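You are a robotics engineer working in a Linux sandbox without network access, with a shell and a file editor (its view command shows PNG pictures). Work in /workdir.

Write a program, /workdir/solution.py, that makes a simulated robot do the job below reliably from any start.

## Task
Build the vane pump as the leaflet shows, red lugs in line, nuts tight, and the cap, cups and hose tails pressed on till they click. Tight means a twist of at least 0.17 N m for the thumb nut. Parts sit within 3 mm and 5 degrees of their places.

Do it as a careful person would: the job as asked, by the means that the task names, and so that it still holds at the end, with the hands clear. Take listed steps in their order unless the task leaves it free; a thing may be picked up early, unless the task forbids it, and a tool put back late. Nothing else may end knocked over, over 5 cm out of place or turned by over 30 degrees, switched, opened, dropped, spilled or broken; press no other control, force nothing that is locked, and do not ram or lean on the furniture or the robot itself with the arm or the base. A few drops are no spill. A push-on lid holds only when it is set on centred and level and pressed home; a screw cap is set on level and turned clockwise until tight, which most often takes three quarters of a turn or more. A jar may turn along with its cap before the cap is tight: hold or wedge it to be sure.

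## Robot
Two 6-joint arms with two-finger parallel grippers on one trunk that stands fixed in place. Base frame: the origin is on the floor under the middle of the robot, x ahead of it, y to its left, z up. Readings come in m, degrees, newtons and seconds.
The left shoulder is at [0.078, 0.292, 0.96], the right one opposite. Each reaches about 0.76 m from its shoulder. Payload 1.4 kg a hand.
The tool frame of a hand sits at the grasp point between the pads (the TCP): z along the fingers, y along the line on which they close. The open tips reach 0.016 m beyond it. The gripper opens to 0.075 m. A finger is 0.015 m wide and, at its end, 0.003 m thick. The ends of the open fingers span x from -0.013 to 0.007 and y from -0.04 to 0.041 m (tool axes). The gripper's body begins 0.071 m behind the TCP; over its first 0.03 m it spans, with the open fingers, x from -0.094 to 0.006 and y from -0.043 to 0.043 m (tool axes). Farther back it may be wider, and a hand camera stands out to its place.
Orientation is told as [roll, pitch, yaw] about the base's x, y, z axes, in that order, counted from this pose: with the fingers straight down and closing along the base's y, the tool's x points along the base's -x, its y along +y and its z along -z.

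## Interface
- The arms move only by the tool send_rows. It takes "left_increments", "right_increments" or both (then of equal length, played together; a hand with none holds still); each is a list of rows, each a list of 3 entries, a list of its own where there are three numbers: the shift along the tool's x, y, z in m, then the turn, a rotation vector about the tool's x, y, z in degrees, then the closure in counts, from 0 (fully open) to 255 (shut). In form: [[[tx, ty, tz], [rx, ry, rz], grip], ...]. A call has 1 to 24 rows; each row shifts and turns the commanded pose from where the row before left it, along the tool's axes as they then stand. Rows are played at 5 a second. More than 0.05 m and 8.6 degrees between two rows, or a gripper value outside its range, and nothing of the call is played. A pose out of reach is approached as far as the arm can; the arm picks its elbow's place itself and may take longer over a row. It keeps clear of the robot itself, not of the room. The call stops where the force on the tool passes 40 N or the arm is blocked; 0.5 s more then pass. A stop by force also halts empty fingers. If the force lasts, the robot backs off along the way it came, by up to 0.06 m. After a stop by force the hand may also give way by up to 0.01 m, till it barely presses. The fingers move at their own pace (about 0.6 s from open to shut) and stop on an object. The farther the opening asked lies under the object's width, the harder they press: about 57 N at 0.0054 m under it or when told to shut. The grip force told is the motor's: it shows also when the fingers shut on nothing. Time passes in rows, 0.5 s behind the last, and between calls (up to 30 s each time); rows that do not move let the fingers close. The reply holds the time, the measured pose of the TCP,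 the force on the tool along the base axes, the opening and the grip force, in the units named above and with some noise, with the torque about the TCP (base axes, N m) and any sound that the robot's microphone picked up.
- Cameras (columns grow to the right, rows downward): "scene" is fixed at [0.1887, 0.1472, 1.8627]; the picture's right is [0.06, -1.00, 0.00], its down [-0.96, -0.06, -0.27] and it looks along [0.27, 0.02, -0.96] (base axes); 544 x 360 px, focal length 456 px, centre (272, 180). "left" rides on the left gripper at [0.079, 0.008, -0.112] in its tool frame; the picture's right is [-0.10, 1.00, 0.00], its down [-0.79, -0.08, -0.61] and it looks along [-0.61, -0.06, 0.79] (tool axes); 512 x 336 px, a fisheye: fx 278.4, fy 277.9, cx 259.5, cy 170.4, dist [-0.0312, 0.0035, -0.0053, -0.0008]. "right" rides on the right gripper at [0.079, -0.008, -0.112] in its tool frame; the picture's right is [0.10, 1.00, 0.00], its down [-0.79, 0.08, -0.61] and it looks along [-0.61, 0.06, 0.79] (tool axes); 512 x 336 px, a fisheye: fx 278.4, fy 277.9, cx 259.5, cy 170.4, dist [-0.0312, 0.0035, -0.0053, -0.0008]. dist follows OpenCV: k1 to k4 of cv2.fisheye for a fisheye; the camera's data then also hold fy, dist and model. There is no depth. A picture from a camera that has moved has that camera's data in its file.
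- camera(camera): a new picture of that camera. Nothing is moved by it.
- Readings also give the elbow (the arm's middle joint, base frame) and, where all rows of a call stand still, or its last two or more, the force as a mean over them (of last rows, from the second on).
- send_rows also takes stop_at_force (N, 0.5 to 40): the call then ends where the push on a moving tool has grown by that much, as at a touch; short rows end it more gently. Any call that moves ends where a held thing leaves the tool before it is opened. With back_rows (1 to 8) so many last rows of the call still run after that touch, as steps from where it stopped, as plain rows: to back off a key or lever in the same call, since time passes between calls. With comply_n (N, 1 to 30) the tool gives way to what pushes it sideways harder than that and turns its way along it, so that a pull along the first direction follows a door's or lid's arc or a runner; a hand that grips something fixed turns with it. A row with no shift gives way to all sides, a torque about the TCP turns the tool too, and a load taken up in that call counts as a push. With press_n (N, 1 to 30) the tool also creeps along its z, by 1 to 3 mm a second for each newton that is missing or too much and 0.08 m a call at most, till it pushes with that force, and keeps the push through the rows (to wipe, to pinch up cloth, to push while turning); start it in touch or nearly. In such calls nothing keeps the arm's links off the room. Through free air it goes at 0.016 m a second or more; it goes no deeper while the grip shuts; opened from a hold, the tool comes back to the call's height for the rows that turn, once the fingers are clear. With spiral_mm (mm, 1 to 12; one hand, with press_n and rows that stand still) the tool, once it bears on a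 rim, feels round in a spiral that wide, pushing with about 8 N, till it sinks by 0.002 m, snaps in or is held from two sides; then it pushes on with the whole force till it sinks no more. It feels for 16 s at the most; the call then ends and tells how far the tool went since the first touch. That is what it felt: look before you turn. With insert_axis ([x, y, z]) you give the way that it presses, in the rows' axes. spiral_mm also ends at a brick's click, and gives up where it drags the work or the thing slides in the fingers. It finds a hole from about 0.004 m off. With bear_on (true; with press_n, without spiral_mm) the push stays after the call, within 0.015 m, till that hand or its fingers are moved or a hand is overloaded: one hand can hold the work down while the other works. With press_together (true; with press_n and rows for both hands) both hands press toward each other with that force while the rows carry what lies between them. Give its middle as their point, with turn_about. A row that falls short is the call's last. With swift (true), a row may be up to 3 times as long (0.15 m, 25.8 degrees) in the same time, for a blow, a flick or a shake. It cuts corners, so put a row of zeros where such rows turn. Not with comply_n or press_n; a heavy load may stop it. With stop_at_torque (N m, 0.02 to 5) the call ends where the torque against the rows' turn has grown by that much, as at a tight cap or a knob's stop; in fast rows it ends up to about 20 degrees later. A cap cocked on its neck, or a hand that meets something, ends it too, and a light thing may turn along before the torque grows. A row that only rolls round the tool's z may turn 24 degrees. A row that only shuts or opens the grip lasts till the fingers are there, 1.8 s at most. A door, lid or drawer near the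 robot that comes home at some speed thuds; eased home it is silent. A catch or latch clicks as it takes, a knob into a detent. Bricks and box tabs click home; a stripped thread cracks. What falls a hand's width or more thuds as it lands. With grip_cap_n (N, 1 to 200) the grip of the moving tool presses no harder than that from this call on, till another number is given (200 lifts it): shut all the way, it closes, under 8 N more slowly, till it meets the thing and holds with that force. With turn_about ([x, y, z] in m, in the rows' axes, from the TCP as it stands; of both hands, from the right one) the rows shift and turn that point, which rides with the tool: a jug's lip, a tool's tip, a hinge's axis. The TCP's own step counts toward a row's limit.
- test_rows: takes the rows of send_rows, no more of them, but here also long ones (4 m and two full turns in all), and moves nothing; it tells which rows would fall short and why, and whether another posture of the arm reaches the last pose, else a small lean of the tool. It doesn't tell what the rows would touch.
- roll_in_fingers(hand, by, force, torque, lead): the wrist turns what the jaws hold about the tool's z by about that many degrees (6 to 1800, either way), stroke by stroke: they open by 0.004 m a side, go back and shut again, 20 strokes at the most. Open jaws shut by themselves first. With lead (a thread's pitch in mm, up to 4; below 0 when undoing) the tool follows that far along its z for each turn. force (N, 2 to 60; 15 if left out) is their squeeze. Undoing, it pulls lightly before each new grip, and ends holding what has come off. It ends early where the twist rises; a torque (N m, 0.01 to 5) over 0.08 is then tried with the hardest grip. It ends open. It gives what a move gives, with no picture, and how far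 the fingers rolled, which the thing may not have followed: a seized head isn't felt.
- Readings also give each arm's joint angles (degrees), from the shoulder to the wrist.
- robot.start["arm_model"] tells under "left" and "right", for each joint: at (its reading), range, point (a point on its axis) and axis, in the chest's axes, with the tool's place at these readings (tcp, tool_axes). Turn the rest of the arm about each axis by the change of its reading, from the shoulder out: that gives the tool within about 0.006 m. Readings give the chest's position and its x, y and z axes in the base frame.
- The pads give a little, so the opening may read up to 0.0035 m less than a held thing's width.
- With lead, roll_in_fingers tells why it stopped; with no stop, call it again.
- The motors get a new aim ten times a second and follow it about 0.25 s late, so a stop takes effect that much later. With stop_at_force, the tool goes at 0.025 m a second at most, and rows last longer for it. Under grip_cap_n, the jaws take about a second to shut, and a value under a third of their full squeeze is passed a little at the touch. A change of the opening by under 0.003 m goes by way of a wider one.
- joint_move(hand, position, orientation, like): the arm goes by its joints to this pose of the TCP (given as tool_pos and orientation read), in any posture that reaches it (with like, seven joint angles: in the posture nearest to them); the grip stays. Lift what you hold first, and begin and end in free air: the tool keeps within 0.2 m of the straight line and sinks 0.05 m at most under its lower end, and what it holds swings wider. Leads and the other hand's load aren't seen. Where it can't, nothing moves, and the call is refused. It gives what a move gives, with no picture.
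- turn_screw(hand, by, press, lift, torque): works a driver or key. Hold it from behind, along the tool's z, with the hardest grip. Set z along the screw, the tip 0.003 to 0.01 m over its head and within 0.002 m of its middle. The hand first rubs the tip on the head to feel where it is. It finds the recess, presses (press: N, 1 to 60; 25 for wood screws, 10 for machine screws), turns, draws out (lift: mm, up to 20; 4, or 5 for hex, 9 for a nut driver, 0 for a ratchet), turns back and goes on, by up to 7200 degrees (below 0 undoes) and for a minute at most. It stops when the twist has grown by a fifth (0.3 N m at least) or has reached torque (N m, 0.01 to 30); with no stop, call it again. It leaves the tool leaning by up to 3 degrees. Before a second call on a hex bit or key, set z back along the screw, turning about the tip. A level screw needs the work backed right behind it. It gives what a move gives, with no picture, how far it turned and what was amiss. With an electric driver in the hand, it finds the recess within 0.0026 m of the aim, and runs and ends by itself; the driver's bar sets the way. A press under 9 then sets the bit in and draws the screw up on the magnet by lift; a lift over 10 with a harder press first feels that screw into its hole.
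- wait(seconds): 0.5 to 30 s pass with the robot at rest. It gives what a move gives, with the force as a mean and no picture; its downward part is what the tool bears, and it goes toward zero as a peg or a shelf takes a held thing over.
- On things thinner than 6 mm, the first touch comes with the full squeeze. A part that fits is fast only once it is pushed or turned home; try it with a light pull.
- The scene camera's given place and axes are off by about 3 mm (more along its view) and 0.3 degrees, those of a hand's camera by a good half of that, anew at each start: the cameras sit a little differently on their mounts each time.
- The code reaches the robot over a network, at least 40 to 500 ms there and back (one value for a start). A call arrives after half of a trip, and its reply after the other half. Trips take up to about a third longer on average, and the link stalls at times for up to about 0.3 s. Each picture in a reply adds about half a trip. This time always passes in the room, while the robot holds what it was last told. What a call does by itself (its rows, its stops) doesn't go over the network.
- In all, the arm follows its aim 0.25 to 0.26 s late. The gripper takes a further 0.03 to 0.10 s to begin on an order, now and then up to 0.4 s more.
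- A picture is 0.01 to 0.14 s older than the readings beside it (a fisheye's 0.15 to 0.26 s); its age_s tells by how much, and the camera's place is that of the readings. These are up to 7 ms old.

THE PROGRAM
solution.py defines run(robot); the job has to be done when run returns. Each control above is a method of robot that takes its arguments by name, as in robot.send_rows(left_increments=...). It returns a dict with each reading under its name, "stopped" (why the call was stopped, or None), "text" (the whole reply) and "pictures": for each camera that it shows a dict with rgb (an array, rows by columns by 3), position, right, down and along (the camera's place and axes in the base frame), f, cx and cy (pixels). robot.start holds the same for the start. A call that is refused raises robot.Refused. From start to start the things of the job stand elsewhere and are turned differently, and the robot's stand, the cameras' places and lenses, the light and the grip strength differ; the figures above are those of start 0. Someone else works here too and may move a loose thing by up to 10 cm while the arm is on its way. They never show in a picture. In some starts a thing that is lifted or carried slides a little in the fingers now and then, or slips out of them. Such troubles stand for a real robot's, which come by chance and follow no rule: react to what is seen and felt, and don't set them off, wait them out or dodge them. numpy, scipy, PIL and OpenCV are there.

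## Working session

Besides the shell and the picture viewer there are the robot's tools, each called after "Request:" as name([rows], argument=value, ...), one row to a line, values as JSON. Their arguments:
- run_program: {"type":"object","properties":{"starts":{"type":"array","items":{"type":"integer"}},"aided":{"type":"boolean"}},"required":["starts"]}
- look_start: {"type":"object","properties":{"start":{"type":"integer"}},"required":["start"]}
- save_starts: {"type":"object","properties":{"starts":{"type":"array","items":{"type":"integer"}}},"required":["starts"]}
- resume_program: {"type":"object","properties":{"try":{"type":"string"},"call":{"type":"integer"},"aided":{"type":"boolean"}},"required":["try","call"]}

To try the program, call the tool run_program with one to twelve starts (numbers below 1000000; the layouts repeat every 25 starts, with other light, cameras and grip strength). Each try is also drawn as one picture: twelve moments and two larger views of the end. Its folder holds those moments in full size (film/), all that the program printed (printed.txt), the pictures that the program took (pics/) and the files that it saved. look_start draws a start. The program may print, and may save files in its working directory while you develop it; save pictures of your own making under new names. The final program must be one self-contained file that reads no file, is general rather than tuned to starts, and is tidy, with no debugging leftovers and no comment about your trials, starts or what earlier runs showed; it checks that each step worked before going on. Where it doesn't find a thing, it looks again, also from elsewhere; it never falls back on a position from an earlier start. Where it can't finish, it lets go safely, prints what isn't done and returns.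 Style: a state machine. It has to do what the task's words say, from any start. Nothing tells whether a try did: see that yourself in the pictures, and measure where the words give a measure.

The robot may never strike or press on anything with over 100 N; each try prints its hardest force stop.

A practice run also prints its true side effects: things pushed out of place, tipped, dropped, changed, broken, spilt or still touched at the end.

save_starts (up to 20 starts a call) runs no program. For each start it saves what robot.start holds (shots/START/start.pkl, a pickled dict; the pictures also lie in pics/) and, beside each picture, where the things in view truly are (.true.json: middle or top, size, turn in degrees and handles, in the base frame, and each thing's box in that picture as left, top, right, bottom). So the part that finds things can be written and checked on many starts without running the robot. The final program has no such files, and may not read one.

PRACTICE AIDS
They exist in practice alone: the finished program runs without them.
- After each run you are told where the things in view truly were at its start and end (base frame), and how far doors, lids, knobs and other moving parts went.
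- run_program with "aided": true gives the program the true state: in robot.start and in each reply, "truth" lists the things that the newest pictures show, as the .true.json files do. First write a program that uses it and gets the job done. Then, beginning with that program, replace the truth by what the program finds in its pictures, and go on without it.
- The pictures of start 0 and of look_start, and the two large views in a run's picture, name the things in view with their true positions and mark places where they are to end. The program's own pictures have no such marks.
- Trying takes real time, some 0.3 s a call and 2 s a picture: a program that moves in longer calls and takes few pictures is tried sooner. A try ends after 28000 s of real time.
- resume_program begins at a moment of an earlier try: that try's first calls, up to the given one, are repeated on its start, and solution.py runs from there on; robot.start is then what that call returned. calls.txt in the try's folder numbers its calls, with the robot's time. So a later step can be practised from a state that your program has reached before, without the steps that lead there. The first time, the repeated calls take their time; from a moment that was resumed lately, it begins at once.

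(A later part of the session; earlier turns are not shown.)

```bash
cd /workdir && sed -n 310,421p src/10_geo.py; echo ------; sed -n 1,70p src/20_arm.py
```

```text
    """Values of an image between its pixels; pixels is an array of rows of (x, y)."""
    return cv2.remap(image, np.ascontiguousarray(pixels, np.float32), None, cv2.INTER_CUBIC,
                     borderMode=cv2.BORDER_REPLICATE)


# ---------------------------------------------------------------- fitting shapes to edges

def edge_offsets(picture, pixels, normals, dark, reach):
    """Colour steps across each edge point: their offsets in pixels and their strengths."""
    s = np.arange(-reach - 1, reach + 1.01, 0.5)
    along = normals[:, ::-1] * [-1, 1]
    line = pixels[:, None] + s[:, None] * normals[:, None]
    tones = sum(read(picture.tones, line + k * along[:, None]) for k in (-1, 0, 1)) / 3
    slope = tones[:, 2:] - tones[:, :-2]
    strength = np.where(slope[..., 0] * dark[:, None] > 0, 0, np.linalg.norm(slope, axis=2))
    a, b, c = strength[:, :-2], strength[:, 1:-1], strength[:, 2:]
    peak = (b >= a) & (b > c)
    offsets = s[2:-2] + np.where(peak, 0.25 * (a - c) / np.minimum(a - 2 * b + c, -1e-9), 0)
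    return offsets, np.where(peak, b / (tones[:, 2:-2, 0] + 30), 0)


def visible_edges(picture, shape, T, blockers=()):
    """The shape's edge points that nothing hides, in its own frame."""
    eye = carry(inverse(T), picture.eye[:3, 3])
    points, runs, dark, weights = shape.samples(eye)
    keep = ~shape.hides(points, eye) & ~shape.hides(points, eye, 0.8 * MM, 8 * MM)
    for other, place in blockers:
        into = inverse(place)
        keep &= ~other.hides(carry(into @ T, points), carry(into, picture.eye[:3, 3]), 1.2 * MM)
    return points[keep], runs[keep], dark[keep], weights[keep]


def edge_pixels(picture, T, points, runs, dark):
    pixels = picture.project(carry(T, points))
    normals = unit(picture.project(carry(T, points + runs * 1e-4)) - pixels)[:, ::-1] * [1, -1]
    return pixels, normals, np.sign(((picture.project(carry(T, points + dark * 1e-4)) - pixels) * normals).sum(1))


def best_shifts(picture, shape, T, reach, blockers=(), count=1, blur=1.0):
    """Turns of the shape about the camera that lay its edges best on the picture's: (score, pose)."""
    points, runs, dark, weights = visible_edges(picture, shape, T, blockers)
    pixels, normals, _ = edge_pixels(picture, T, points, runs, dark)
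    if len(pixels) < 4:
        return [(0.0, T)]
    bins = np.round(np.arctan2(normals[:, 1], normals[:, 0]) * 8 / math.pi).astype(int) % 8
    places = np.clip(np.round(pixels).astype(int), -reach - 1, np.array(picture.size[::-1]) + reach)
    maps = picture.edges(places.min(0) - reach, np.ptp(places, axis=0) + 2 * reach + 1)
    score = np.zeros((2 * reach + 1,) * 2, np.float32)
    for (x, y), k, weight in zip(places - places.min(0), bins, weights):
        score += weight * maps[k][y:y + 2 * reach + 1, x:x + 2 * reach + 1]
    score = cv2.GaussianBlur(score, (0, 0), blur) / max(weights.sum(), 1)
    peaks = np.argwhere(score >= cv2.dilate(score, np.ones((5, 5))))
    peaks = peaks[np.argsort(-score[tuple(peaks.T)])][:count]
    middle = pixels.mean(0)
    return [(float(score[y, x]), turned_about(T, swing(picture.rays(middle), picture.rays(
        middle + [x - reach, y - reach])), picture.eye[:3, 3])) for y, x in peaks]


def spread(turns, slides, axes=np.eye(3)):
    """Covariance of a pose from its deviations in degrees about and mm along these axes."""
    root = np.kron(np.eye(2), axes) * np.r_[turns, slides]
    return root @ root.T + 1e-8 * np.eye(6)


def twisted(T, twist, pivot):
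    return shifted(turned_about(T, from_rotvec(np.radians(twist[:3])), pivot), twist[3:] * MM)


def twist_between(A, B, pivot):
    """The turn (degrees) about the pivot and the shift (mm) that take pose A to pose B."""
    D = B @ inverse(A)
    return np.r_[np.degrees(to_rotvec(D[:3, :3])), (carry(D, pivot) - pivot) / MM]


class Fit:
    """A shape's pose, fitted to a picture's edges, given an expected pose and its spread about a pivot."""

    def __init__(self, picture, shape, expected, covariance, pivot=None, start=None, blockers=(), reach=4):
        self.pivot = expected[:3, 3] if pivot is None else pivot
        self.pose = expected if start is None else start
        self.support = self.seen = self.surprise = 0.0
        prior = self.prior = self.information = np.linalg.inv(covariance)
        widths = [w for w in (8, 6, 4, 3) if w <= reach] + [2, 2, 1.5, 1.5]
        for step, width in enumerate(widths):
            if step % 3 == 0:
                points, runs, dark, weights = visible_edges(picture, shape, self.pose, blockers)
            if len(points) < 4:
                return
            pixels, normals, darker = edge_pixels(picture, self.pose, points, runs, dark)
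            offsets, strength = edge_offsets(picture, pixels, normals, darker, math.ceil(width))
            pick = (np.sqrt(np.minimum(strength, 0.2)) * np.exp(-(offsets / width) ** 2)).argmax(1)[:, None]
            offsets, strength = (np.take_along_axis(v, pick, 1)[:, 0] for v in (offsets, strength))
            shown = weights * picture.shows(pixels)
            clear = np.clip((strength - 0.015) / 0.06, 0, 1)
            rates = np.stack([((picture.project(carry(twisted(self.pose, d, self.pivot), points)) - pixels)
                               * normals).sum(1) for d in np.eye(6) * 0.01], 1) / 0.01
            away = twist_between(expected, self.pose, self.pivot)
            change = np.zeros(6)
            for _ in range(3):
                left = offsets - rates @ change
                trust = shown * clear / (1 + (left / (0.3 * width)) ** 2) / 0.8
                self.information = prior + rates.T @ (rates * trust[:, None])
                change = np.linalg.solve(self.information, rates.T @ (trust * offsets) - prior @ away)
            self.pose = twisted(self.pose, change, self.pivot)
            self.seen = float(shown.sum())
            self.support = float((shown * clear * np.exp(-(left / 0.9) ** 2)).sum() / max(self.seen, 1))
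            self.surprise = math.sqrt((away + change) @ prior @ (away + change))

    @property
    def doubt(self):
        """Covariance of the fitted pose about the pivot, allowing for errors that neighbouring edge points share."""
        return np.linalg.inv(self.prior + (self.information - self.prior) / 4)
------


# ---------------------------------------------------------------- the arm's geometry

SIGN = {"left": 1, "right": -1}
UPPER_ARM, FOREARM, WRIST, ELBOW_BEND = 0.264, 0.2523, 0.0738, 13.75
WRIST_TO_TCP = np.array([0.044, 0.0, 0.1665])
FINGERS_DOWN = np.diag([-1.0, 1.0, -1.0])
LOWEST = np.array([-140.0, -80.0, 25.0, -86.0, 5.0, -115.0])
HIGHEST = np.array([140.0, 112.0, 168.0, 86.0, 175.0, 115.0])
COMMANDABLE = np.array([[-146.0, -86.0, 23.0, -87.5, 3.0, -117.5], [170.0, 116.0, 173.0, 87.5, 177.0, 117.5]])
STIFFNESS = np.array([80.0, 80.0, 80.0, 10.0, 10.0, 10.0])
CRUISE = TABLE + 0.18
TALLEST_PART = 45


def arm_axis(side):
    return np.array([0.06, 0.3 * SIGN[side], 0.96])


def tool_pose(side, q):
    """The TCP's pose for six joint angles."""
    s = SIGN[side]
    slopes = np.radians([q[1], q[1] + q[2] - ELBOW_BEND, q[1] + q[2] + q[3]])
    links = np.array([UPPER_ARM, FOREARM, WRIST])
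    swivel = turn("z", -s * q[0])
    R = swivel @ turn("y", sum(q[1:4]) - 180) @ turn("x", s * (q[4] - 90)) @ turn("z", s * q[5]) @ FINGERS_DOWN
    wrist = swivel @ [0.02 + links @ np.sin(slopes), 0, links @ np.cos(slopes)]
    return pose(arm_axis(side) + wrist + R @ WRIST_TO_TCP, R)


def joint_angles(side, T):
    """Joint angles for one or many poses; out of reach, the elbow's angle lies just below its range."""
    s = SIGN[side]
    wrist = T[..., :3, 3] - T[..., :3, :3] @ WRIST_TO_TCP - arm_axis(side)
    swivel = np.arctan2(wrist[..., 1], wrist[..., 0])
    R, c, n = T[..., :3, :3] @ FINGERS_DOWN, np.cos(swivel)[..., None], np.sin(swivel)[..., None]
    out, across = c * R[..., 0, :] + n * R[..., 1, :], c * R[..., 1, :] - n * R[..., 0, :]
    slope = np.arctan2(out[..., 2], R[..., 2, 2]) + math.pi
    r = np.hypot(wrist[..., 0], wrist[..., 1]) - 0.02 - WRIST * np.sin(slope)
    z = wrist[..., 2] - WRIST * np.cos(slope)
    elbow = np.arccos(np.clip((r * r + z * z - UPPER_ARM ** 2 - FOREARM ** 2) / (2 * UPPER_ARM * FOREARM), -1, 1))
    elbow = np.maximum(elbow, math.radians(LOWEST[2] - ELBOW_BEND - 3))
    shoulder = np.arctan2(r, z) - np.arctan2(FOREARM * np.sin(elbow), UPPER_ARM + FOREARM * np.cos(elbow))
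    q = np.stack([-s * swivel, shoulder, elbow, slope - shoulder - elbow,
                  -s * np.arcsin(np.clip(across[..., 2], -1, 1)), s * np.arctan2(across[..., 0], across[..., 1])], -1)
    return np.degrees(q) + [0, 0, ELBOW_BEND, -ELBOW_BEND, 90, 0]


# What makes the tool lie off its reading: the joints' offsets (0-5) and sag (6-8) in degrees, the shift (9-11, mm)
# and tilt (12-13) of the arm's foot, and the errors in mm of the hand's length (14) and of the links (15-18).
USUAL_FLAWS = np.array([0, -0.2, -0.3, 0, 0, 0, 0.6, 0.8, 1.0, 3, 0, -1.5, 0, -0.55, -3, -1.3, -1.3, 0.5, 0])
FLAW_SIZES = np.array([0.7, 0.5, 0.6, 3, 2, 2, 0.2, 0.3, 0.3, 3, 3, 3, 0.3, 0.35, 3, 2.5, 2.5, 2.5, 2.5])
WORKING_POSTURE = np.array([8.0, 9.0, 100.0, 71.0, 90.0, 8.0])


def foot_shift(side, flaws):
    """The readings are zeroed so that the joints' offsets hardly move the tool in a working posture."""
    offsets = flaws[:6] - USUAL_FLAWS[:6]
    return flaws[9:12] * MM + (tool_pose(side, WORKING_POSTURE) - tool_pose(side, WORKING_POSTURE + offsets))[:3, 3]


def flawed_pose(side, q, flaws):
    slopes = np.radians([q[1], q[1] + q[2] - ELBOW_BEND, q[1] + q[2] + q[3]])
    loads = np.cumsum((np.sin(slopes) * [0.8, 0.5, 0.27])[::-1])[::-1]
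    T = tool_pose(side, q + flaws[:6] + np.r_[0, flaws[6:9] * loads, 0, 0])
    links = turn("z", -SIGN[side] * q[0]) @ [flaws[15:18] @ np.sin(slopes), flaws[18], flaws[15:18] @ np.cos(slopes)]
    T = shifted(T, foot_shift(side, flaws) + (links + T[:3, 2] * flaws[14]) * MM)
    return turned_about(T, turn("x", flaws[12]) @ turn("y", flaws[13]), arm_axis(side))
```

```bash
cd /workdir && cat src/30_parts.py src/35_seats.py src/40_cal.py src/45_find.py
```

```text
# ---------------------------------------------------------------- the pump and its parts, in mm

DECK, HOUSING, BOLT_CIRCLE, SHAFT_X, WING = 17.4, 51.2, 41.5, -3.5, 88.0
PORT_X, POST_X, POST_SEAT, POST_TOP, STUD_TOP, SHAFT_TOP = -37.5, 14.5, 29.5, 52.0, 98.4, 105.4
STUDS = [flat(a)[:2] * BOLT_CIRCLE for a in (0, 120, 240)]
DOWELS = [flat(a)[:2] * BOLT_CIRCLE for a in (60, -60)]
LUG = rectangle(-55.7, -49.5, -5.8, 5.8)


def at(x, y, z, yaw=0.0):
    return pose(np.array([x, y, z]) * MM, turn("z", yaw))


def base_shape():
    shape = Shape(2.5).prism(rectangle(-65.4, 58.2, -114.8, 114.8), 0, DECK, 0, 0, 0)
    for z in (0, DECK):
        for a, b in (((-65.4, -104), (-65.4, 104)), ((58.2, -104), (58.2, 104)),
                     ((-56, 114.8), (48, 114.8)), ((-56, -114.8), (48, -114.8))):
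            shape.line((*a, z), (*b, z))
    shape.cylinder(0, 0, 52, DECK, HOUSING, side=0).prism(rectangle(-55.5, -51.5, -5.8, 5.8), DECK, 50.2)
    for y in (WING, -WING):
        shape.circle(PORT_X, y, 5.1, DECK, dark=1).outline(rectangle(-62.5, -50, y - 13.1, y + 13.1), DECK)
        shape.cylinder(POST_X, y, 19.9, DECK, 23.4, side=0).cylinder(POST_X, y, 13.6, 23.4, POST_SEAT, side=0)
        shape.cylinder(POST_X, y, 3.75, POST_SEAT, POST_TOP, foot=0)
    for hole in DOWELS:
        shape.circle(*hole, 3.9, HOUSING, dark=1)
    for stud in STUDS:
        shape.cylinder(*stud, 2.85, HOUSING, STUD_TOP, foot=0)
    shape.prism(rectangle(SHAFT_X - 5.3, SHAFT_X + 5.3, -5.3, 5.3), HOUSING, 78.2)
    return shape.cylinder(SHAFT_X, 0, 4.9, 78.2, SHAFT_TOP, foot=0)


def lathe(steps, upper_bore=0.0, lower_bore=0.0):
    """Each step is a radius between two heights, and the bevel of its upper edge where it has one."""
    shape = Shape(1.5)
    for r, z0, z1, bevel in ((*step, 0)[:4] for step in steps):
        shape.cylinder(0, 0, r, z0, z1 - bevel, 0.3 if bevel else 1)
        if bevel:
            shape.cylinder(0, 0, r - bevel, z1 - bevel, z1, 0.8, 0, 0)
    for bore, z in ((upper_bore, steps[-1][2] - 0.01), (lower_bore, 0.01)):
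        if bore:
            shape.circle(0, 0, bore, z, dark=1)
    return shape


def tube(inner, outer, z0, z1):
    return Shape().cylinder(0, 0, outer, z0, z1, bore=(0, 0, inner))


def rotor_shape():
    shape = Shape(2).cylinder(0, 0, 28.5, 0, 30).outline(rectangle(-5.6, 5.6, -5.6, 5.6), 30, dark=1)
    for R in (turn("z", a) for a in range(0, 360, 90)):
        shape.line(R @ [11.1, -2.8, 30], R @ [11.1, 2.8, 30], 1, R[:, 0])
        for sign in (1, -1):
            shape.line(R @ [11.1, 2.8 * sign, 30], R @ [28, 2.8 * sign, 30], 1, -sign * R[:, 1])
    return shape


def ring_shape():
    shape = Shape(2.5).cylinder(0, 0, 50, 0, 30, bore=(0, 0, 33)).circle(0, 0, 33, 30).circle(0, 0, 33, 0, 0.5)
    for holes, r in ((STUDS, 3.4), (DOWELS, 4.4)):
        for hole in holes:
            shape.circle(*hole, r, 30, dark=1)
    return shape.prism(LUG, 0, 29.3)


def plate_shape():
    shape = Shape(2.5).cylinder(0, 0, 50, 0, 8).cylinder(SHAFT_X, 0, 18.6, 8, 19.7).circle(SHAFT_X, 0, 15.7, 19.7)
    for hole in STUDS:
        shape.circle(*hole, 3.2, 8, dark=1)
    return shape.prism(LUG, 0, 7.3)


BASE = base_shape()


# Each paint spans two hues (bluer, greener and brighter than the wood), give or take some blueness.
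PAINTS = {"wood": ((0.03, 0.0, 0.35), (-0.12, 0.01, -0.7), 0.12), "steel": ((0.48, -0.04, 0.7), (0.36, -0.03, -0.1), 0.11),
          "iron": ((0.53, -0.04, -0.4), (0.25, -0.02, -1.2), 0.12), "black": ((0.46, -0.04, -0.5), (0.2, -0.02, -1.7), 0.14),
          "felt": ((0.28, 0.0, 0.55), (0.26, 0.0, 0.2), 0.055), "brass": ((-0.3, 0.2, 0.5), (-0.9, 0.3, -0.7), 0.18),
          "orange": ((-0.75, 0.2, 0.25), (-1.1, 0.3, -0.5), 0.12), "blue": ((0.9, -0.14, -0.4), (1.3, -0.17, -0.8), 0.2),
          "red": ((-0.4, -0.33, -0.45), (-0.75, -0.38, -1.1), 0.2), "seal": ((-0.1, -0.13, -0.1), (-0.4, -0.2, -0.5), 0.12)}


def paint_share(hues, paint):
    """For each of these hues, how likely it is to be this paint rather than wood or something else."""
    def likelihood(lit, shaded, leeway):
        scale = np.float32([1 / leeway, 16, 4])
        span, away = (np.float32(shaded) - np.float32(lit)) * scale, (hues - np.float32(lit)) * scale
        away -= np.clip(away @ span / (span @ span), 0, 1)[..., None] * span
        return np.exp(-0.5 * np.einsum("...i,...i", away, away))

    own = likelihood(*PAINTS[paint])
    return own / (own + 0.1 + (0 if paint == "wood" else likelihood(*PAINTS["wood"])))


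# Where a part is gripped: on the middle of the pads, or, to draw it near from afar, at their very ends.
PAD, *TIPS = np.array([[-1.0, 0.0, 7.0], [-1.0, 0.0, 10.5], [-2.5, 0.0, 13.5], [-4.5, 0.0, 15.5]]) * MM


class Kind:
    """A sort of part.

    A grip is a point between the pads, the fingers' heading and the width there.
    marks pairs paints with the shapes that bear them; the first is the one to look for.
    push gives the height at which the fingertips can bear on it, if that is not its top, and their opening."""

    def __init__(self, name, shape, marks, grips, period=0, flips=False, tumbles=True, weight=0.3, push=(None, 0)):
        self.name, self.shape, self.period, self.weight = name, shape, period, weight
        self.flips, self.tumbles = flips, tumbles
        marks = [(paint, region or shape) for paint, region in marks]
        self.paint, self.painted = marks[0]
        self.squeeze = 35.0 if weight < 1 else 55.0
        self.points = np.concatenate(list(shape.pieces()))
        self.height, self.radius = self.points[:, 2].max(), np.hypot(*self.points[:, :2].T).max()
        self.middle, self.shoulder, self.spread_to_push = UP * self.height / 2, push[0] or self.height / MM, push[1]
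        over = pose(UP * self.height, turn("y", 180))
        turns = [pose(R=turn("z", a)) for a in range(0, 360, period or 15)]
        self.symmetries = np.array(turns + [over @ T for T in turns if flips])
        self.rests = [np.eye(4)] + [over] * (tumbles and not flips)
        if tumbles:
            centre = next(marks[0][1].pieces())[:, 2].mean()
            self.rests.append(pose([0, centre, self.points[:, 1].max()], turn("x", 90)))
        self.skins = [[(paint, region.upper_side(rest)) for paint, region in marks] for rest in self.rests]
        slants = [(0, lean, PAD) for lean in (range(-170, 181, 10) if tumbles else range(-30, 41, 10))]
        slants += itertools.product((-5, 0, 5) if grips[0][2] > 2 * self.radius / MM / 3 else (0,), np.arange(45, 58, 2.5), [PAD])
        slants += itertools.product([0], (52, 54, 56, 57, 58, 59, 60, 61), TIPS)
        self.grasps = np.array([pose(np.array(point) * MM, hand_axes(yaw + aside, lean)) @ pose(-pad)
                                for point, yaw, _ in grips for aside, lean, pad in slants])
        self.widths = np.repeat([width for _, _, width in grips], len(slants))
        self.shallow = np.tile([pad is not PAD for _, _, pad in slants], len(grips))


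def round_kind(name, shape, mark, grips, **options):
    return Kind(name, shape, [mark], [((0, 0, height), 0, width) for height, width in grips], **options)


DOWEL = round_kind("dowel pin", lathe([(3.9, 0, 28)]), ("steel", None), [(23, 7.8)], flips=True)
NUT = round_kind("thumb nut", lathe([(5.9, 0, 12.2), (10.8, 12.2, 23.6)], 3.1, 3.1), ("brass", tube(3, 11, 12.2, 24)),
                 [(19, 22), (3, 11.8)])
FILTER = round_kind("felt filter", lathe([(10.9, 0, 25.5)], 4.4, 4.4), ("felt", tube(4.4, 11, 0, 26)), [(20, 22)],
                    flips=True, push=(None, 10))
CAP = round_kind("bearing cap", lathe([(22.4, 0, 22, 1.4), (11, 22, 35, 1.4)], 0, 19), ("black", None), [(32, 22)])
CUP = round_kind("filter cup", lathe([(17.4, 0, 41, 2.5)], 0, 14), ("orange", None), [(30, 35)], push=(None, 6))
BLUE_TAIL, RED_TAIL = (round_kind(colour + " hose tail", lathe([(4.8, 0, 12), (9.8, 12, 26, 1.2), (4.1, 26, 43)], 2.6, 2.6),
                                  (colour, tube(4.4, 10, 12, 26)), [(25, 20)], push=(26, 11)) for colour in ("blue", "red"))
BEARING = round_kind("ball bearing", lathe([(15, 0, 8.3)], 5.1).circle(0, 0, 12.3, 8.3).circle(0, 0, 7.75, 8.3),
                     ("seal", tube(7.4, 12.6, 0, 8.6)), [(9, 30)], tumbles=False, push=(None, 16))
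VANE = Kind("carbon vane", Shape(1.5).prism(rectangle(-8.4, 8.4, -2.4, 2.4), 0, 29), [("black", None)],
            [((x, 0, 25), 0, 4.8) for x in (0, -4, 4)] + [((0, 0, 25), 90, 16.8)], 180, flips=True)
ROTOR = Kind("slotted rotor", rotor_shape(), [("iron", tube(8, 28.5, 0, 30))],
             [((0, 0, 23), yaw, 57) for yaw in range(0, 90, 15)], 90, tumbles=False, weight=4.7, push=(None, 30))
RING = Kind("cylinder ring", ring_shape(), [("steel", tube(33, 50, 0, 30)), ("red", Shape().prism(LUG, 20, 29.3))],
            [((*flat(a)[:2] * BOLT_CIRCLE, 22), a + side, 17) for a in range(0, 360, 15) if abs(a - 180) > 15
             for side in (90, -90)], 360, tumbles=False, weight=3.5, push=(None, 73))
PLATE = Kind("end plate", plate_shape(), [("steel", tube(8, 50, 0, 8)), ("red", Shape().prism(LUG, 0, 7.3))],
             [((SHAFT_X, 0, 17), yaw, 37.2) for yaw in range(0, 360, 15)], 360, tumbles=False, weight=1.8,
             push=(None, 31))


class Stand:
    """A wooden block that holds parts ready in its sockets."""

    TOP = 17

    def __init__(self, width, length, sockets, holes=(), pegs=()):
        self.shape = Shape(2.5).prism(rectangle(-width / 2, width / 2, -length / 2, length / 2), 0, self.TOP)
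        self.half, self.sockets = np.array([width, length]) / 2 * MM, sockets
        for x, y, r in holes:
            self.shape.circle(x, y, r, self.TOP, 2.0, dark=1)
            self.sockets += [(kind, at(x, y, 4.5)) for kind in (DOWEL, BLUE_TAIL, RED_TAIL)]
        for peg in pegs:
            self.shape.cylinder(*peg, 2.4, self.TOP, 27, 0, 0, 0)


HOLDER = Stand(36, 135.4, [(VANE, at(0, y, 8)) for y in (-48, -16, 16, 48)])
RACK = Stand(83.6, 196, [], [(22, 78, 4.4), (22, 34, 4.4), (22, -18, 5.1), (22, -70, 5.1)], [(-22, 70), (-22, 14), (-22, -42)])


# ---------------------------------------------------------------- the steps of the leaflet

class Seat:
    """A part's place on the pump and the way into it.

    On its way down the part has to find an opening at each of the heights in mouths; a peg goes into a hole, any
    other part over a post. It lands short mm beside the opening, tilted about a pivot with one of the headings in lows
    as its lowest side, is drawn on with drag times its downward push, and may be wiggled about the upright by twist
    degrees. Where the fingers cannot follow, it glides the last drop mm. Then it lies loose, or a thread or a click
    holds it."""

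    def __init__(self, kind, place, mouths, tilt, short, drop, peg=False, hold=None, twist=0, pivots=None, lows=None,
                 drag=0.7):
        self.kind, self.place, self.tilt, self.short, self.drop, self.drag = kind, place, tilt, short, drop, drag
        self.mouths = [mouth - place[2, 3] / MM for mouth in mouths]
        self.peg, self.hold, self.twist, self.pivots, self.lows = peg, hold, twist, pivots or [place[:2, 3] / MM], lows


LID = HOUSING + 30
ROTOR_SEAT = Seat(ROTOR, at(SHAFT_X, 0, HOUSING), [SHAFT_TOP], 6, 4, 12, twist=5)
SEATS = [
    *(Seat(DOWEL, at(*hole, 39.4), [HOUSING], 8, 4, 6, peg=True) for hole in DOWELS),
    ROTOR_SEAT,
    Seat(RING, at(0, 0, HOUSING), [STUD_TOP], 6, 3, 20, twist=3, pivots=STUDS, lows=[0, 120, 240]),
    *(Seat(VANE, at(SHAFT_X, 0, HOUSING, a) @ at(19.8, 0, 0), [LID], 8, 3, 18, peg=True, twist=2, lows=[a + 125, a - 125])
      for a in (0, 90, 180, 270)),
    Seat(PLATE, at(0, 0, LID), [SHAFT_TOP], 5, 3, 5, twist=3, pivots=[(SHAFT_X, 0)]),
    *(Seat(NUT, at(*stud, LID + 8), [STUD_TOP], 8, 2.5, 5, hold="thread") for stud in STUDS),
    Seat(BEARING, at(SHAFT_X, 0, LID + 15), [SHAFT_TOP], 6, 4, 6),
    Seat(CAP, at(SHAFT_X, 0, LID + 8), [LID + 19.7], 6, 4, 0, hold="click"),
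    *(Seat(FILTER, at(POST_X, y, POST_SEAT + 1.7), [POST_TOP], 8, 3.5, 8, drag=1.0) for y in (WING, -WING)),
    *(Seat(CUP, at(POST_X, y, 23.4), [POST_SEAT + 27.2, POST_SEAT], 4, 2, 0, hold="click") for y in (WING, -WING)),
    Seat(BLUE_TAIL, at(PORT_X, WING, 5.4), [DECK], 8, 4.5, 0, peg=True, hold="click"),
    Seat(RED_TAIL, at(PORT_X, -WING, 5.4), [DECK], 8, 4.5, 0, peg=True, hold="click"),
]


# ---------------------------------------------------------------- learning where the hands truly are

class Calibration:
    """Finds the pump's place and both arms' misreadings from the hand cameras' views of the pump."""

    SIZES = np.r_[FLAW_SIZES, 0.1, 0.1, 0.1, 0.3, 0.3, 0.4]
    EACH = len(SIZES)

    def __init__(self, arms, pump):
        self.arms, self.views = arms, []
        self.prior = np.r_[np.tile(np.r_[USUAL_FLAWS, np.zeros(6)], 2), pump[:2, 3] / MM, heading(pump[:, 0])]
        self.firmness = np.diag(np.r_[self.SIZES, self.SIZES, 50, 50, 10] ** -2.0)
        self.values, self.covariance = self.prior.copy(), np.linalg.inv(self.firmness)

    def pump_of(self, values):
        return pose([values[-3] * MM, values[-2] * MM, TABLE], turn("z", values[-1]))

    @property
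    def pump(self):
        return self.pump_of(self.values)

    def share_of(self, arm, values):
        """An arm's flaws and its camera's place."""
        own = values[self.EACH * self.arms.index(arm):][:self.EACH]
        return own[:-6], twisted(arm.first_mount, own[-6:], arm.first_mount[:3, 3])

    def seen_pump(self, arm, q, values):
        """The pump's pose in the camera's axes."""
        flaws, mount = self.share_of(arm, values)
        return inverse(flawed_pose(arm.side, q, flaws) @ mount) @ self.pump_of(values)

    def linearised(self, arm, reading):
        q, first = joint_angles(arm.side, reading), self.EACH * self.arms.index(arm)
        here, rates = self.seen_pump(arm, q, self.values), np.zeros((6, len(self.values)))
        for i in [*range(first, first + self.EACH), -3, -2, -1]:
            moved = self.seen_pump(arm, q, self.values + 0.01 * np.eye(len(self.values))[i])
            rates[:, i] = twist_between(here, moved, np.zeros(3)) / 0.01
        return here, rates

    def doubt(self, picture):
        """Covariance of the pump's pose about the camera, as this picture will show it."""
        rates, axes = self.linearised(picture.arm, picture.reading)[1], np.kron(np.eye(2), picture.eye[:3, :3])
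        return axes @ rates @ self.covariance @ rates.T @ axes.T + spread([0.25] * 3, [1.0] * 3)

    def add(self, picture, fit):
        axes = np.kron(np.eye(2), picture.eye[:3, :3])
        noise = axes.T @ np.linalg.inv(fit.information) @ axes * 4 + spread([0.07] * 3, [0.3] * 3)
        self.views.append({"arm": picture.arm, "reading": picture.reading, "weight": np.linalg.inv(noise),
                           "seen": inverse(picture.eye) @ fit.pose, "at": self.values + 99})
        for _ in range(3):
            self.solve()
        for arm in self.arms:
            arm.errors, arm.mount = self.share_of(arm, self.values)

    def learn(self, picture, shape, blockers=()):
        """Fits the pump's shape to a picture and takes that in; None where it is not seen well."""
        picture.arm.place(picture)
        if share_shown(picture, shape, self.pump) < 0.3:
            return None
        fit = locate(picture, shape, self.pump, self.doubt(picture), blockers)
        if fit.support < 0.6:
            return None
        self.add(picture, fit)
        return fit

    def solve(self):
        firmness, pull = self.firmness.copy(), self.firmness @ (self.prior - self.values)
        for view in self.views:
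            if np.abs(view["at"] - self.values).max() > 2:
                here, view["rates"] = self.linearised(view["arm"], view["reading"])
                view["at"], view["miss"] = self.values, twist_between(here, view["seen"], np.zeros(3))
                view.setdefault("fresh", True)
            miss = view["miss"] - view["rates"] @ (self.values - view["at"])
            trust = 1.0 if view["fresh"] else 1 / (1 + miss @ view["weight"] @ miss / 25)
            view["fresh"] = False
            firmness += trust * view["rates"].T @ view["weight"] @ view["rates"]
            pull += trust * view["rates"].T @ view["weight"] @ miss
        self.covariance = np.linalg.inv(firmness)
        self.values = self.values + self.covariance @ pull


def locate(picture, shape, expected, doubt, blockers=()):
    """The best fit of a large shape whose pose about the camera is in doubt by this covariance."""
    eye = picture.eye[:3, 3]
    loose = math.sqrt(np.diag(doubt)[:3].max()) + math.sqrt(np.diag(doubt)[3:].max()) / 4
    starts = [(1.0, expected)]
    if loose > 0.8:
        turns = (0,) if loose < 1.5 else (-5, -2.5, 0, 2.5, 5)
        starts = [found for a in turns for found in best_shifts(
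            picture, shape, turned_about(expected, turn("z", a), expected[:3, 3]), min(50, int(15 * loose)), blockers,
            blur=1.5)]
    starts = sorted(starts, key=lambda found: -found[0])[:3]
    fits = [Fit(picture, shape, expected, doubt * 4, eye, start, blockers, 6) for _, start in starts]
    return Fit(picture, shape, expected, doubt * 16, eye, max(fits, key=lambda fit: fit.support).pose, blockers)


# ---------------------------------------------------------------- finding the pump

CELL = 2.5 * MM
BENCH = np.float32(np.mgrid[0.14:0.92:CELL, -0.66:0.74:CELL, TABLE:1].transpose(1, 2, 3, 0)[:, :, 0])


def cells_around(reach):
    """The offsets, in mm, of the bench's cells up to so many mm from one of them."""
    count = math.ceil(reach * MM / CELL)
    return np.moveaxis(np.mgrid[-count:count + 1, -count:count + 1], 0, -1) * CELL / MM


def on_bench(picture, image, z=TABLE):
    """An image laid on the bench's grid, and where the picture shows that grid."""
    pixels = picture.project(BENCH + UP * (z - TABLE))
    return read(image, pixels), picture.shows(pixels)


def learn_wood(arm, pictures):
    """Takes the bench's colour in this arm's camera as the measure of all other colours."""
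    within_reach = np.linalg.norm(BENCH[..., :2] - [0.5, 0], axis=-1) < 0.4
    own = [picture for picture in pictures if picture.arm is arm]
    colours = np.concatenate([rgb[shown & within_reach] for rgb, shown in (on_bench(p, p.rgb) for p in own)])
    arm.wood = arm.wood + own[0].hues_of(np.median(colours, 0))
    for picture in own:
        arm.place(picture)


def pump_guesses(pictures):
    """Poses at which the pump's blue base may lie, the likeliest first."""
    blue, seen = np.zeros(BENCH.shape[:2], np.float32), np.ones(BENCH.shape[:2], np.float32)
    for picture in pictures:
        colours, shown = on_bench(picture, picture.rgb, TABLE + DECK * MM)
        blue += shown * (np.abs(picture.hues_of(colours) - [0.76, 0, -0.2]) < [0.15, 0.1, 0.6]).all(-1)
        seen += shown
    guesses = []
    for yaw in range(-90, 90, 10):
        local = np.abs(cells_around(160) @ turn("z", yaw)[:2, :2])
        deck = (local < [62, 115]).all(-1) * 2.0 - (local < [85, 138]).all(-1)
        score = cv2.filter2D(blue / seen, -1, deck)
        guesses.append((score.max(), yaw, BENCH[np.unravel_index(score.argmax(), score.shape)]))
    return [pose(middle, turn("z", yaw + half)) for _, yaw, middle in sorted(guesses, key=lambda g: -g[0])[:3]
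            for half in (0, 180)]


def share_shown(picture, shape, T):
    return picture.shows(picture.project(carry(T, shape.samples(UP)[0]))).mean()


def find_pump(arms, pictures):
    """A calibration from all these pictures, or None where they do not show the pump."""
    shape, tried = BASE, []
    for rank, guess in itertools.product(range(3), pump_guesses(pictures)):
        picture = sorted(pictures, key=lambda p: -share_shown(p, shape, guess) ** 2 / math.dist(p.eye[:3, 3], guess[:3, 3]))[rank]
        tried.append((locate(picture, shape, guess, spread([3] * 3, [15] * 3)), picture))
        if tried[-1][0].support > 0.72:
            break
    fit, first = max(tried, key=lambda entry: entry[0].support)
    if fit.support < 0.55:
        return None
    calibration = Calibration(arms, fit.pose)
    calibration.add(first, fit)
    near = [p for p in pictures if p is not first and math.dist(p.eye[:3, 3], fit.pose[:3, 3]) < 0.48]
    near.sort(key=lambda p: math.dist(p.eye[:3, 3], fit.pose[:3, 3]) / max(share_shown(p, shape, fit.pose), 0.01))
    for _ in range(2):
        near = [picture for picture in near if not calibration.learn(picture, shape)]
    return calibration
```

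```bash
cd /workdir && cat src/47_things.py
```

```text
# ---------------------------------------------------------------- finding the parts

class Thing:
    """A loose part where it was seen last, and how well it was seen."""

    def __init__(self, kind, T, score=0.0):
        self.kind, self.pose, self.score = kind, T, score

    @property
    def middle(self):
        return carry(self.pose, self.kind.middle)

    @property
    def rest(self):
        """Which of its kind's ways to rest it is nearest to."""
        return int(np.argmax([rest[2, :3] @ self.pose[2, :3] for rest in self.kind.rests]))

    @property
    def solid(self):
        return self.kind.shape, self.pose

    def overlaps(self, other):
        return math.dist(self.middle[:2], other.middle[:2]) < 0.8 * (self.kind.radius + other.kind.radius) + 3 * MM

    def spread(self, slide, yaw):
        """Covariance of its pose as it rests, about its middle."""
        turns = self.kind.period or abs(self.pose[2, 2]) < 0.5
        return spread([0.3, 0.3, yaw if turns else 0.01], [slide, slide, min(slide, 1.5)])

    def settled(self, T):
        """The same part, level, where this pose puts it."""
        yaw = math.degrees(to_rotvec(T[:3, :3] @ self.pose[:3, :3].T)[2])
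        turned = turned_about(self.pose, turn("z", yaw), self.middle)
        return Thing(self.kind, shifted(turned, carry(T, self.kind.middle) - self.middle), self.score)


def paint_at(picture, pixels, paint):
    return float(paint_share(picture.hues_of(read(picture.rgb, pixels[None])), paint).mean()) if len(pixels) else 0.0


def paint_match(picture, thing, blockers=()):
    """How well the part shows its colours, on its upper side or else on its flank; None where it is mostly hidden."""
    eye, kind = picture.eye[:3, 3], thing.kind
    own_eye = carry(inverse(thing.pose), eye)

    def match(paint, skin):
        points = carry(thing.pose, skin)
        shown = picture.shows(picture.project(points)) & ~kind.shape.hides(skin, own_eye, -MM)
        for shape, T in blockers:
            shown &= ~shape.hides(carry(inverse(T), points), carry(inverse(T), eye))
        return [paint_at(picture, picture.project(points[shown]), paint)] if shown.mean() > 0.3 else []

    main, *others = (match(*mark) for mark in kind.skins[thing.rest])
    for _, _, r, z0, z1, *_ in kind.painted.rounds[:1] if kind.tumbles and thing.rest == 0 else ():
        main += match(kind.paint, np.array([flat(heading(own_eye) + a) * r + UP * z for a in range(-40, 41, 20)
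                                            for z in np.linspace(z0, z1, 6)[1:-1]]))
    return max(main) * (0.7 + 0.3 * min(sum(others, []), default=max(main))) if main else None


def paint_beyond(picture, thing):
    """How much of what lies just outside the part's outline has its colour too."""
    hull = cv2.convexHull(np.float32(picture.project(carry(thing.pose, thing.kind.points))))[:, 0]
    ahead = np.roll(hull, -1, 0) - hull
    weights = np.cumsum(np.linalg.norm(ahead, axis=1))
    sides = np.searchsorted(weights, (np.arange(32) + 0.5) / 32 * weights[-1])
    pixels = hull[sides] + ahead[sides] / 2 + 3 * unit(ahead[sides])[:, ::-1] * [1, -1]
    return paint_at(picture, pixels[picture.shows(pixels)], thing.kind.paint)


def near(solids, point, reach=0.2):
    return [(shape, T) for shape, T in solids if math.dist(T[:2, 3], point[:2]) < reach]


def glimpse(picture, thing, slide, yaw, blockers=()):
    """Looks for a part within some mm and degrees of its expected pose: the part as seen and the fit."""
    shape, middle = thing.kind.shape, thing.middle
    reach = round(2 * slide * MM * picture.focal[0] / math.dist(picture.eye[:3, 3], middle))
    starts = [T for _, T in best_shifts(picture, shape, thing.pose, reach, blockers, 2)] if reach > 3 else [None]
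    found = []
    for start in starts:
        fit = Fit(picture, shape, thing.pose, thing.spread(slide, yaw), middle, start, blockers)
        seen = thing.settled(fit.pose)
        seen.score = fit.support * (paint_match(picture, seen, blockers) or 0.0) ** 0.5
        found.append((seen, fit))
    return max(found, key=lambda entry: entry[0].score - 0.02 * entry[1].surprise)


def height_seen(picture, seat, pump, blockers):
    """How many mm over its seat a part shows, and how clearly."""
    found, goal = [], pump @ seat.place
    for height in np.arange(0, seat.mouths[0] + 3, 2.5):
        thing = Thing(seat.kind, shifted(goal, UP * height * MM))
        fit = Fit(picture, seat.kind.shape, thing.pose, spread([0.7, 0.7, 1], [0.4, 0.4, 1]), thing.middle, None, blockers, 3)
        paint = paint_match(picture, Thing(seat.kind, fit.pose), blockers)
        found.append((fit.support * (0.5 if paint is None else paint ** 0.5), (fit.pose - goal)[2, 3] / MM))
    dbg("   heights", " ".join("%.1f:%.2f" % each[::-1] for each in found))
    return max(found)[::-1]


def peaks_of(score, apart, least, count):
    """The cells of a map's highest peaks."""
    size = 2 * round(apart * MM / CELL) + 1
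    cells = np.argwhere((score >= cv2.dilate(score, np.ones((size, size)))) & (score > least))
    return [tuple(cell) for cell in cells[np.argsort(-score[tuple(cells.T)])][:count]]


class Overview:
    """What several pictures together show at each of some heights over the bench."""

    HEIGHTS = np.array([8, 17, 27, 37])

    def __init__(self, pictures, tall=()):
        self.pictures = pictures
        self.paints = np.zeros((len(self.HEIGHTS), *BENCH.shape[:2], len(PAINTS)), np.float32)
        self.edges = np.zeros((*BENCH.shape[:2], 2), np.float32)
        self.weights = np.zeros(self.paints.shape[:3], np.float32)
        for picture in map(copy.copy, pictures):
            hues = picture.hues_of(cv2.GaussianBlur(picture.rgb, (0, 0), 0.7))
            shares = np.stack([paint_share(hues, paint) for paint in PAINTS], -1)
            for shape, T in tall:
                for piece in shape.pieces():
                    picture.hide(carry(T, piece), 1)
            for k, height in enumerate(self.HEIGHTS):
                points = BENCH + np.float32(UP * height * MM)
                pixels = cv2.resize(np.float32(picture.project(cv2.resize(points, None, fx=0.25, fy=0.25))), BENCH.shape[1::-1])
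                weight = picture.shows(pixels) * np.float32(0.01 / ((points - picture.eye[:3, 3]) ** 2).sum(-1) ** 2)
                self.paints[k] += cv2.remap(shares, pixels, None, cv2.INTER_LINEAR) * weight[..., None]
                self.weights[k] += weight
                if height == Stand.TOP:
                    self.edges += edge_field(read(picture.tones, pixels), 0.05) * cv2.erode(weight, None)[..., None]
        self.paints /= self.weights[..., None] + 1e-4
        self.edges /= self.weights[list(self.HEIGHTS).index(Stand.TOP), ..., None] + 1e-4
        self.bare = self.plane("wood", 0) > 0.55

    def views_of(self, point, count):
        """The nearest pictures that show this point."""
        showing = [picture for picture in self.pictures if picture.shows(picture.project(point))]
        return sorted(showing, key=lambda picture: math.dist(picture.eye[:3, 3], point))[:count]

    def plane(self, paint, height):
        return np.ascontiguousarray(self.paints[np.abs(self.HEIGHTS - height / MM).argmin(), ..., list(PAINTS).index(paint)])

    def stand(self, stand):
        """The pose of a wooden block, found by its upper edges and what it holds, or None."""
        points, runs, _, weights = (np.concatenate(column) for column in zip(*stand.shape.edges))
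        top, guesses = np.abs(points[:, 2] - stand.TOP * MM) < 1e-6, []
        offsets = cells_around(np.linalg.norm(points, axis=1).max() / MM + 3)
        wood = cv2.blur(self.plane("wood", stand.TOP * MM), (25, 25))
        held = [(self.plane(kind.paint, T[2, 3] + 0.7 * kind.height), T[:3, 3]) for kind, T in stand.sockets]
        for R in (turn("z", yaw) for yaw in range(0, 180, 4)):
            kernel = np.zeros(offsets.shape, np.float32)
            cells = np.round((points[top] @ R.T)[:, :2] / CELL).astype(int) + len(offsets) // 2
            angles = 2 * np.arctan2(*(runs[top] @ R.T).T[1::-1])
            np.add.at(kernel, tuple(cells.T), np.stack([np.cos(angles), -np.sin(angles)], 1) * weights[top, None])
            score = sum(cv2.filter2D(self.edges[..., k], -1, kernel[..., k]) for k in (0, 1)) / weights[top].sum()
            for plane, place in held:
                score += np.roll(plane, -np.round((R @ place)[:2] / CELL).astype(int), (0, 1)) / len(held) / 2
            guesses += [(score[cell] * wood[cell], pose(BENCH[cell], R)) for cell in peaks_of(score * wood, 20, 0.1, 2)]
        found = []
        for (_, T), half in itertools.product(sorted(guesses, key=lambda guess: -guess[0])[:5], (0, 180)):
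            fits = [Fit(picture, stand.shape, T @ at(0, 0, 0, half), spread([0.3, 0.3, 3], [3, 3, 1.5]))
                    for picture in self.views_of(T[:3, 3], 3)]
            found.append((np.mean([fit.support for fit in fits]), max(fits, key=lambda fit: fit.support * fit.seen).pose))
        support, T = max(found, key=lambda entry: entry[0], default=(0, None))
        return pose([*T[:2, 3], TABLE], turn("z", heading(T[:, 0]))) if support > 0.45 else None

    def guesses(self, kind, stands, where, count):
        """Where a part of this kind may rest, by its colour: for each place, the part in its different turns."""
        floor = np.zeros(BENCH.shape[:2])
        for stand, T in stands:
            floor[(np.abs(carry(inverse(T), BENCH)[..., :2]) < stand.half).all(-1)] = stand.TOP * MM
            yield from ([Thing(kind, T @ place, 0.08)] for each, place in stand.sockets
                        if each is kind and where[cell_of((T @ place)[:3, 3])])
        distance = np.linalg.norm(cells_around(kind.radius / MM + 20), axis=-1)
        for rest, ((_, skin), *_) in zip(kind.rests, kind.skins):
            skin = carry(rest, skin)
            radii = np.hypot(*skin[:, :2].T) / MM
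            inside = (distance <= min(radii.max(), kind.radius / MM) + 0.5) & (distance >= radii.min() - 2)
            outside = np.abs(distance - radii.max() - 9) < 4
            score = sum((floor == level) * cv2.filter2D(self.plane(kind.paint, skin[:, 2].mean() + level), -1,
                                                        inside / inside.sum() - outside / outside.sum())
                        for level in np.unique(floor)) * where
            period = kind.period or (1 if rest[2, 2] ** 2 > 0.5 else 180 if kind.flips else 360)
            for cell in peaks_of(score, kind.radius / MM + 4, max(0.08, 0.4 * score.max()), count):
                yield [Thing(kind, pose(BENCH[cell] + UP * floor[cell], turn("z", yaw)) @ rest, 0.03 * rest[2, 2] ** 3)
                       for yaw in range(0, period, 12)]

    def judged(self, turns, blockers):
        """The best of these guesses at one part, refined and scored in the nearest pictures."""
        blockers, best = near(blockers, turns[0].middle), Thing(turns[0].kind, turns[0].pose)
        views = list(itertools.islice((picture for picture in self.views_of(best.middle, 8)
                                       if share_shown(picture, *best.solid) > 0.7
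                                       and paint_match(picture, best, blockers) is not None), 3))
        if len(turns) > 1:
            turns.sort(key=lambda thing: -sum(best_shifts(picture, *thing.solid, 4)[0][0] * (paint_match(picture, thing) or 0)
                                              for picture in views[:2]))
        for guess in turns[:2] if views else ():
            seen = [glimpse(picture, guess, 3, 6, blockers)[0] for picture in views]
            scores = [each.score * (1 - paint_beyond(picture, each)) for picture, each in zip(views, seen)]
            thing = seen[int(np.argmax(scores))]
            thing.score = float(np.mean(scores)) + guess.score
            best = max(best, thing, key=lambda each: each.score)
        return best

    def things(self, kinds, stands, solids, where, around):
        """Looks in these cells for one part of each kind listed, the large ones first, preferring those around a point."""
        found = []
        for kind in sorted(set(kinds), key=lambda kind: (-kind.radius, kind.name)):
            guesses = self.guesses(kind, stands, where & ~covered([thing.solid for thing in found], 2), 2 * kinds.count(kind) + 4)
            own, judged = [], [self.judged(turns, solids) for turns in guesses]
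            for thing in judged:
                thing.score -= max(math.dist(thing.middle, around) - 0.38, 0)
            for thing in sorted(judged, key=lambda thing: -thing.score):
                if thing.score > 0.3 and not any(thing.overlaps(other) for other in own):
                    own.append(thing)
            found += own[:kinds.count(kind)]
            self.spare = getattr(self, "spare", []) + own[kinds.count(kind):]  # dbg
        return found


def cell_of(point):
    return tuple(np.clip(np.round((point - BENCH[0, 0])[:2] / CELL).astype(int), 0, np.array(BENCH.shape[:2]) - 1))


def widened(cells, margin):
    return cv2.distanceTransform(np.uint8(~cells), cv2.DIST_L2, 3) <= margin * MM / CELL


def covered(solids, margin):
    """The bench's cells within some mm of these solids."""
    cells = np.zeros(BENCH.shape[:2], np.uint8)
    for shape, T in solids:
        for piece in shape.pieces():
            corners = (carry(T, piece) - BENCH[0, 0])[:, 1::-1] / CELL
            cv2.fillConvexPoly(cells, cv2.convexHull(np.round(corners * 8).astype(np.int32)), 1, shift=3)
    return widened(cells > 0, margin)
```

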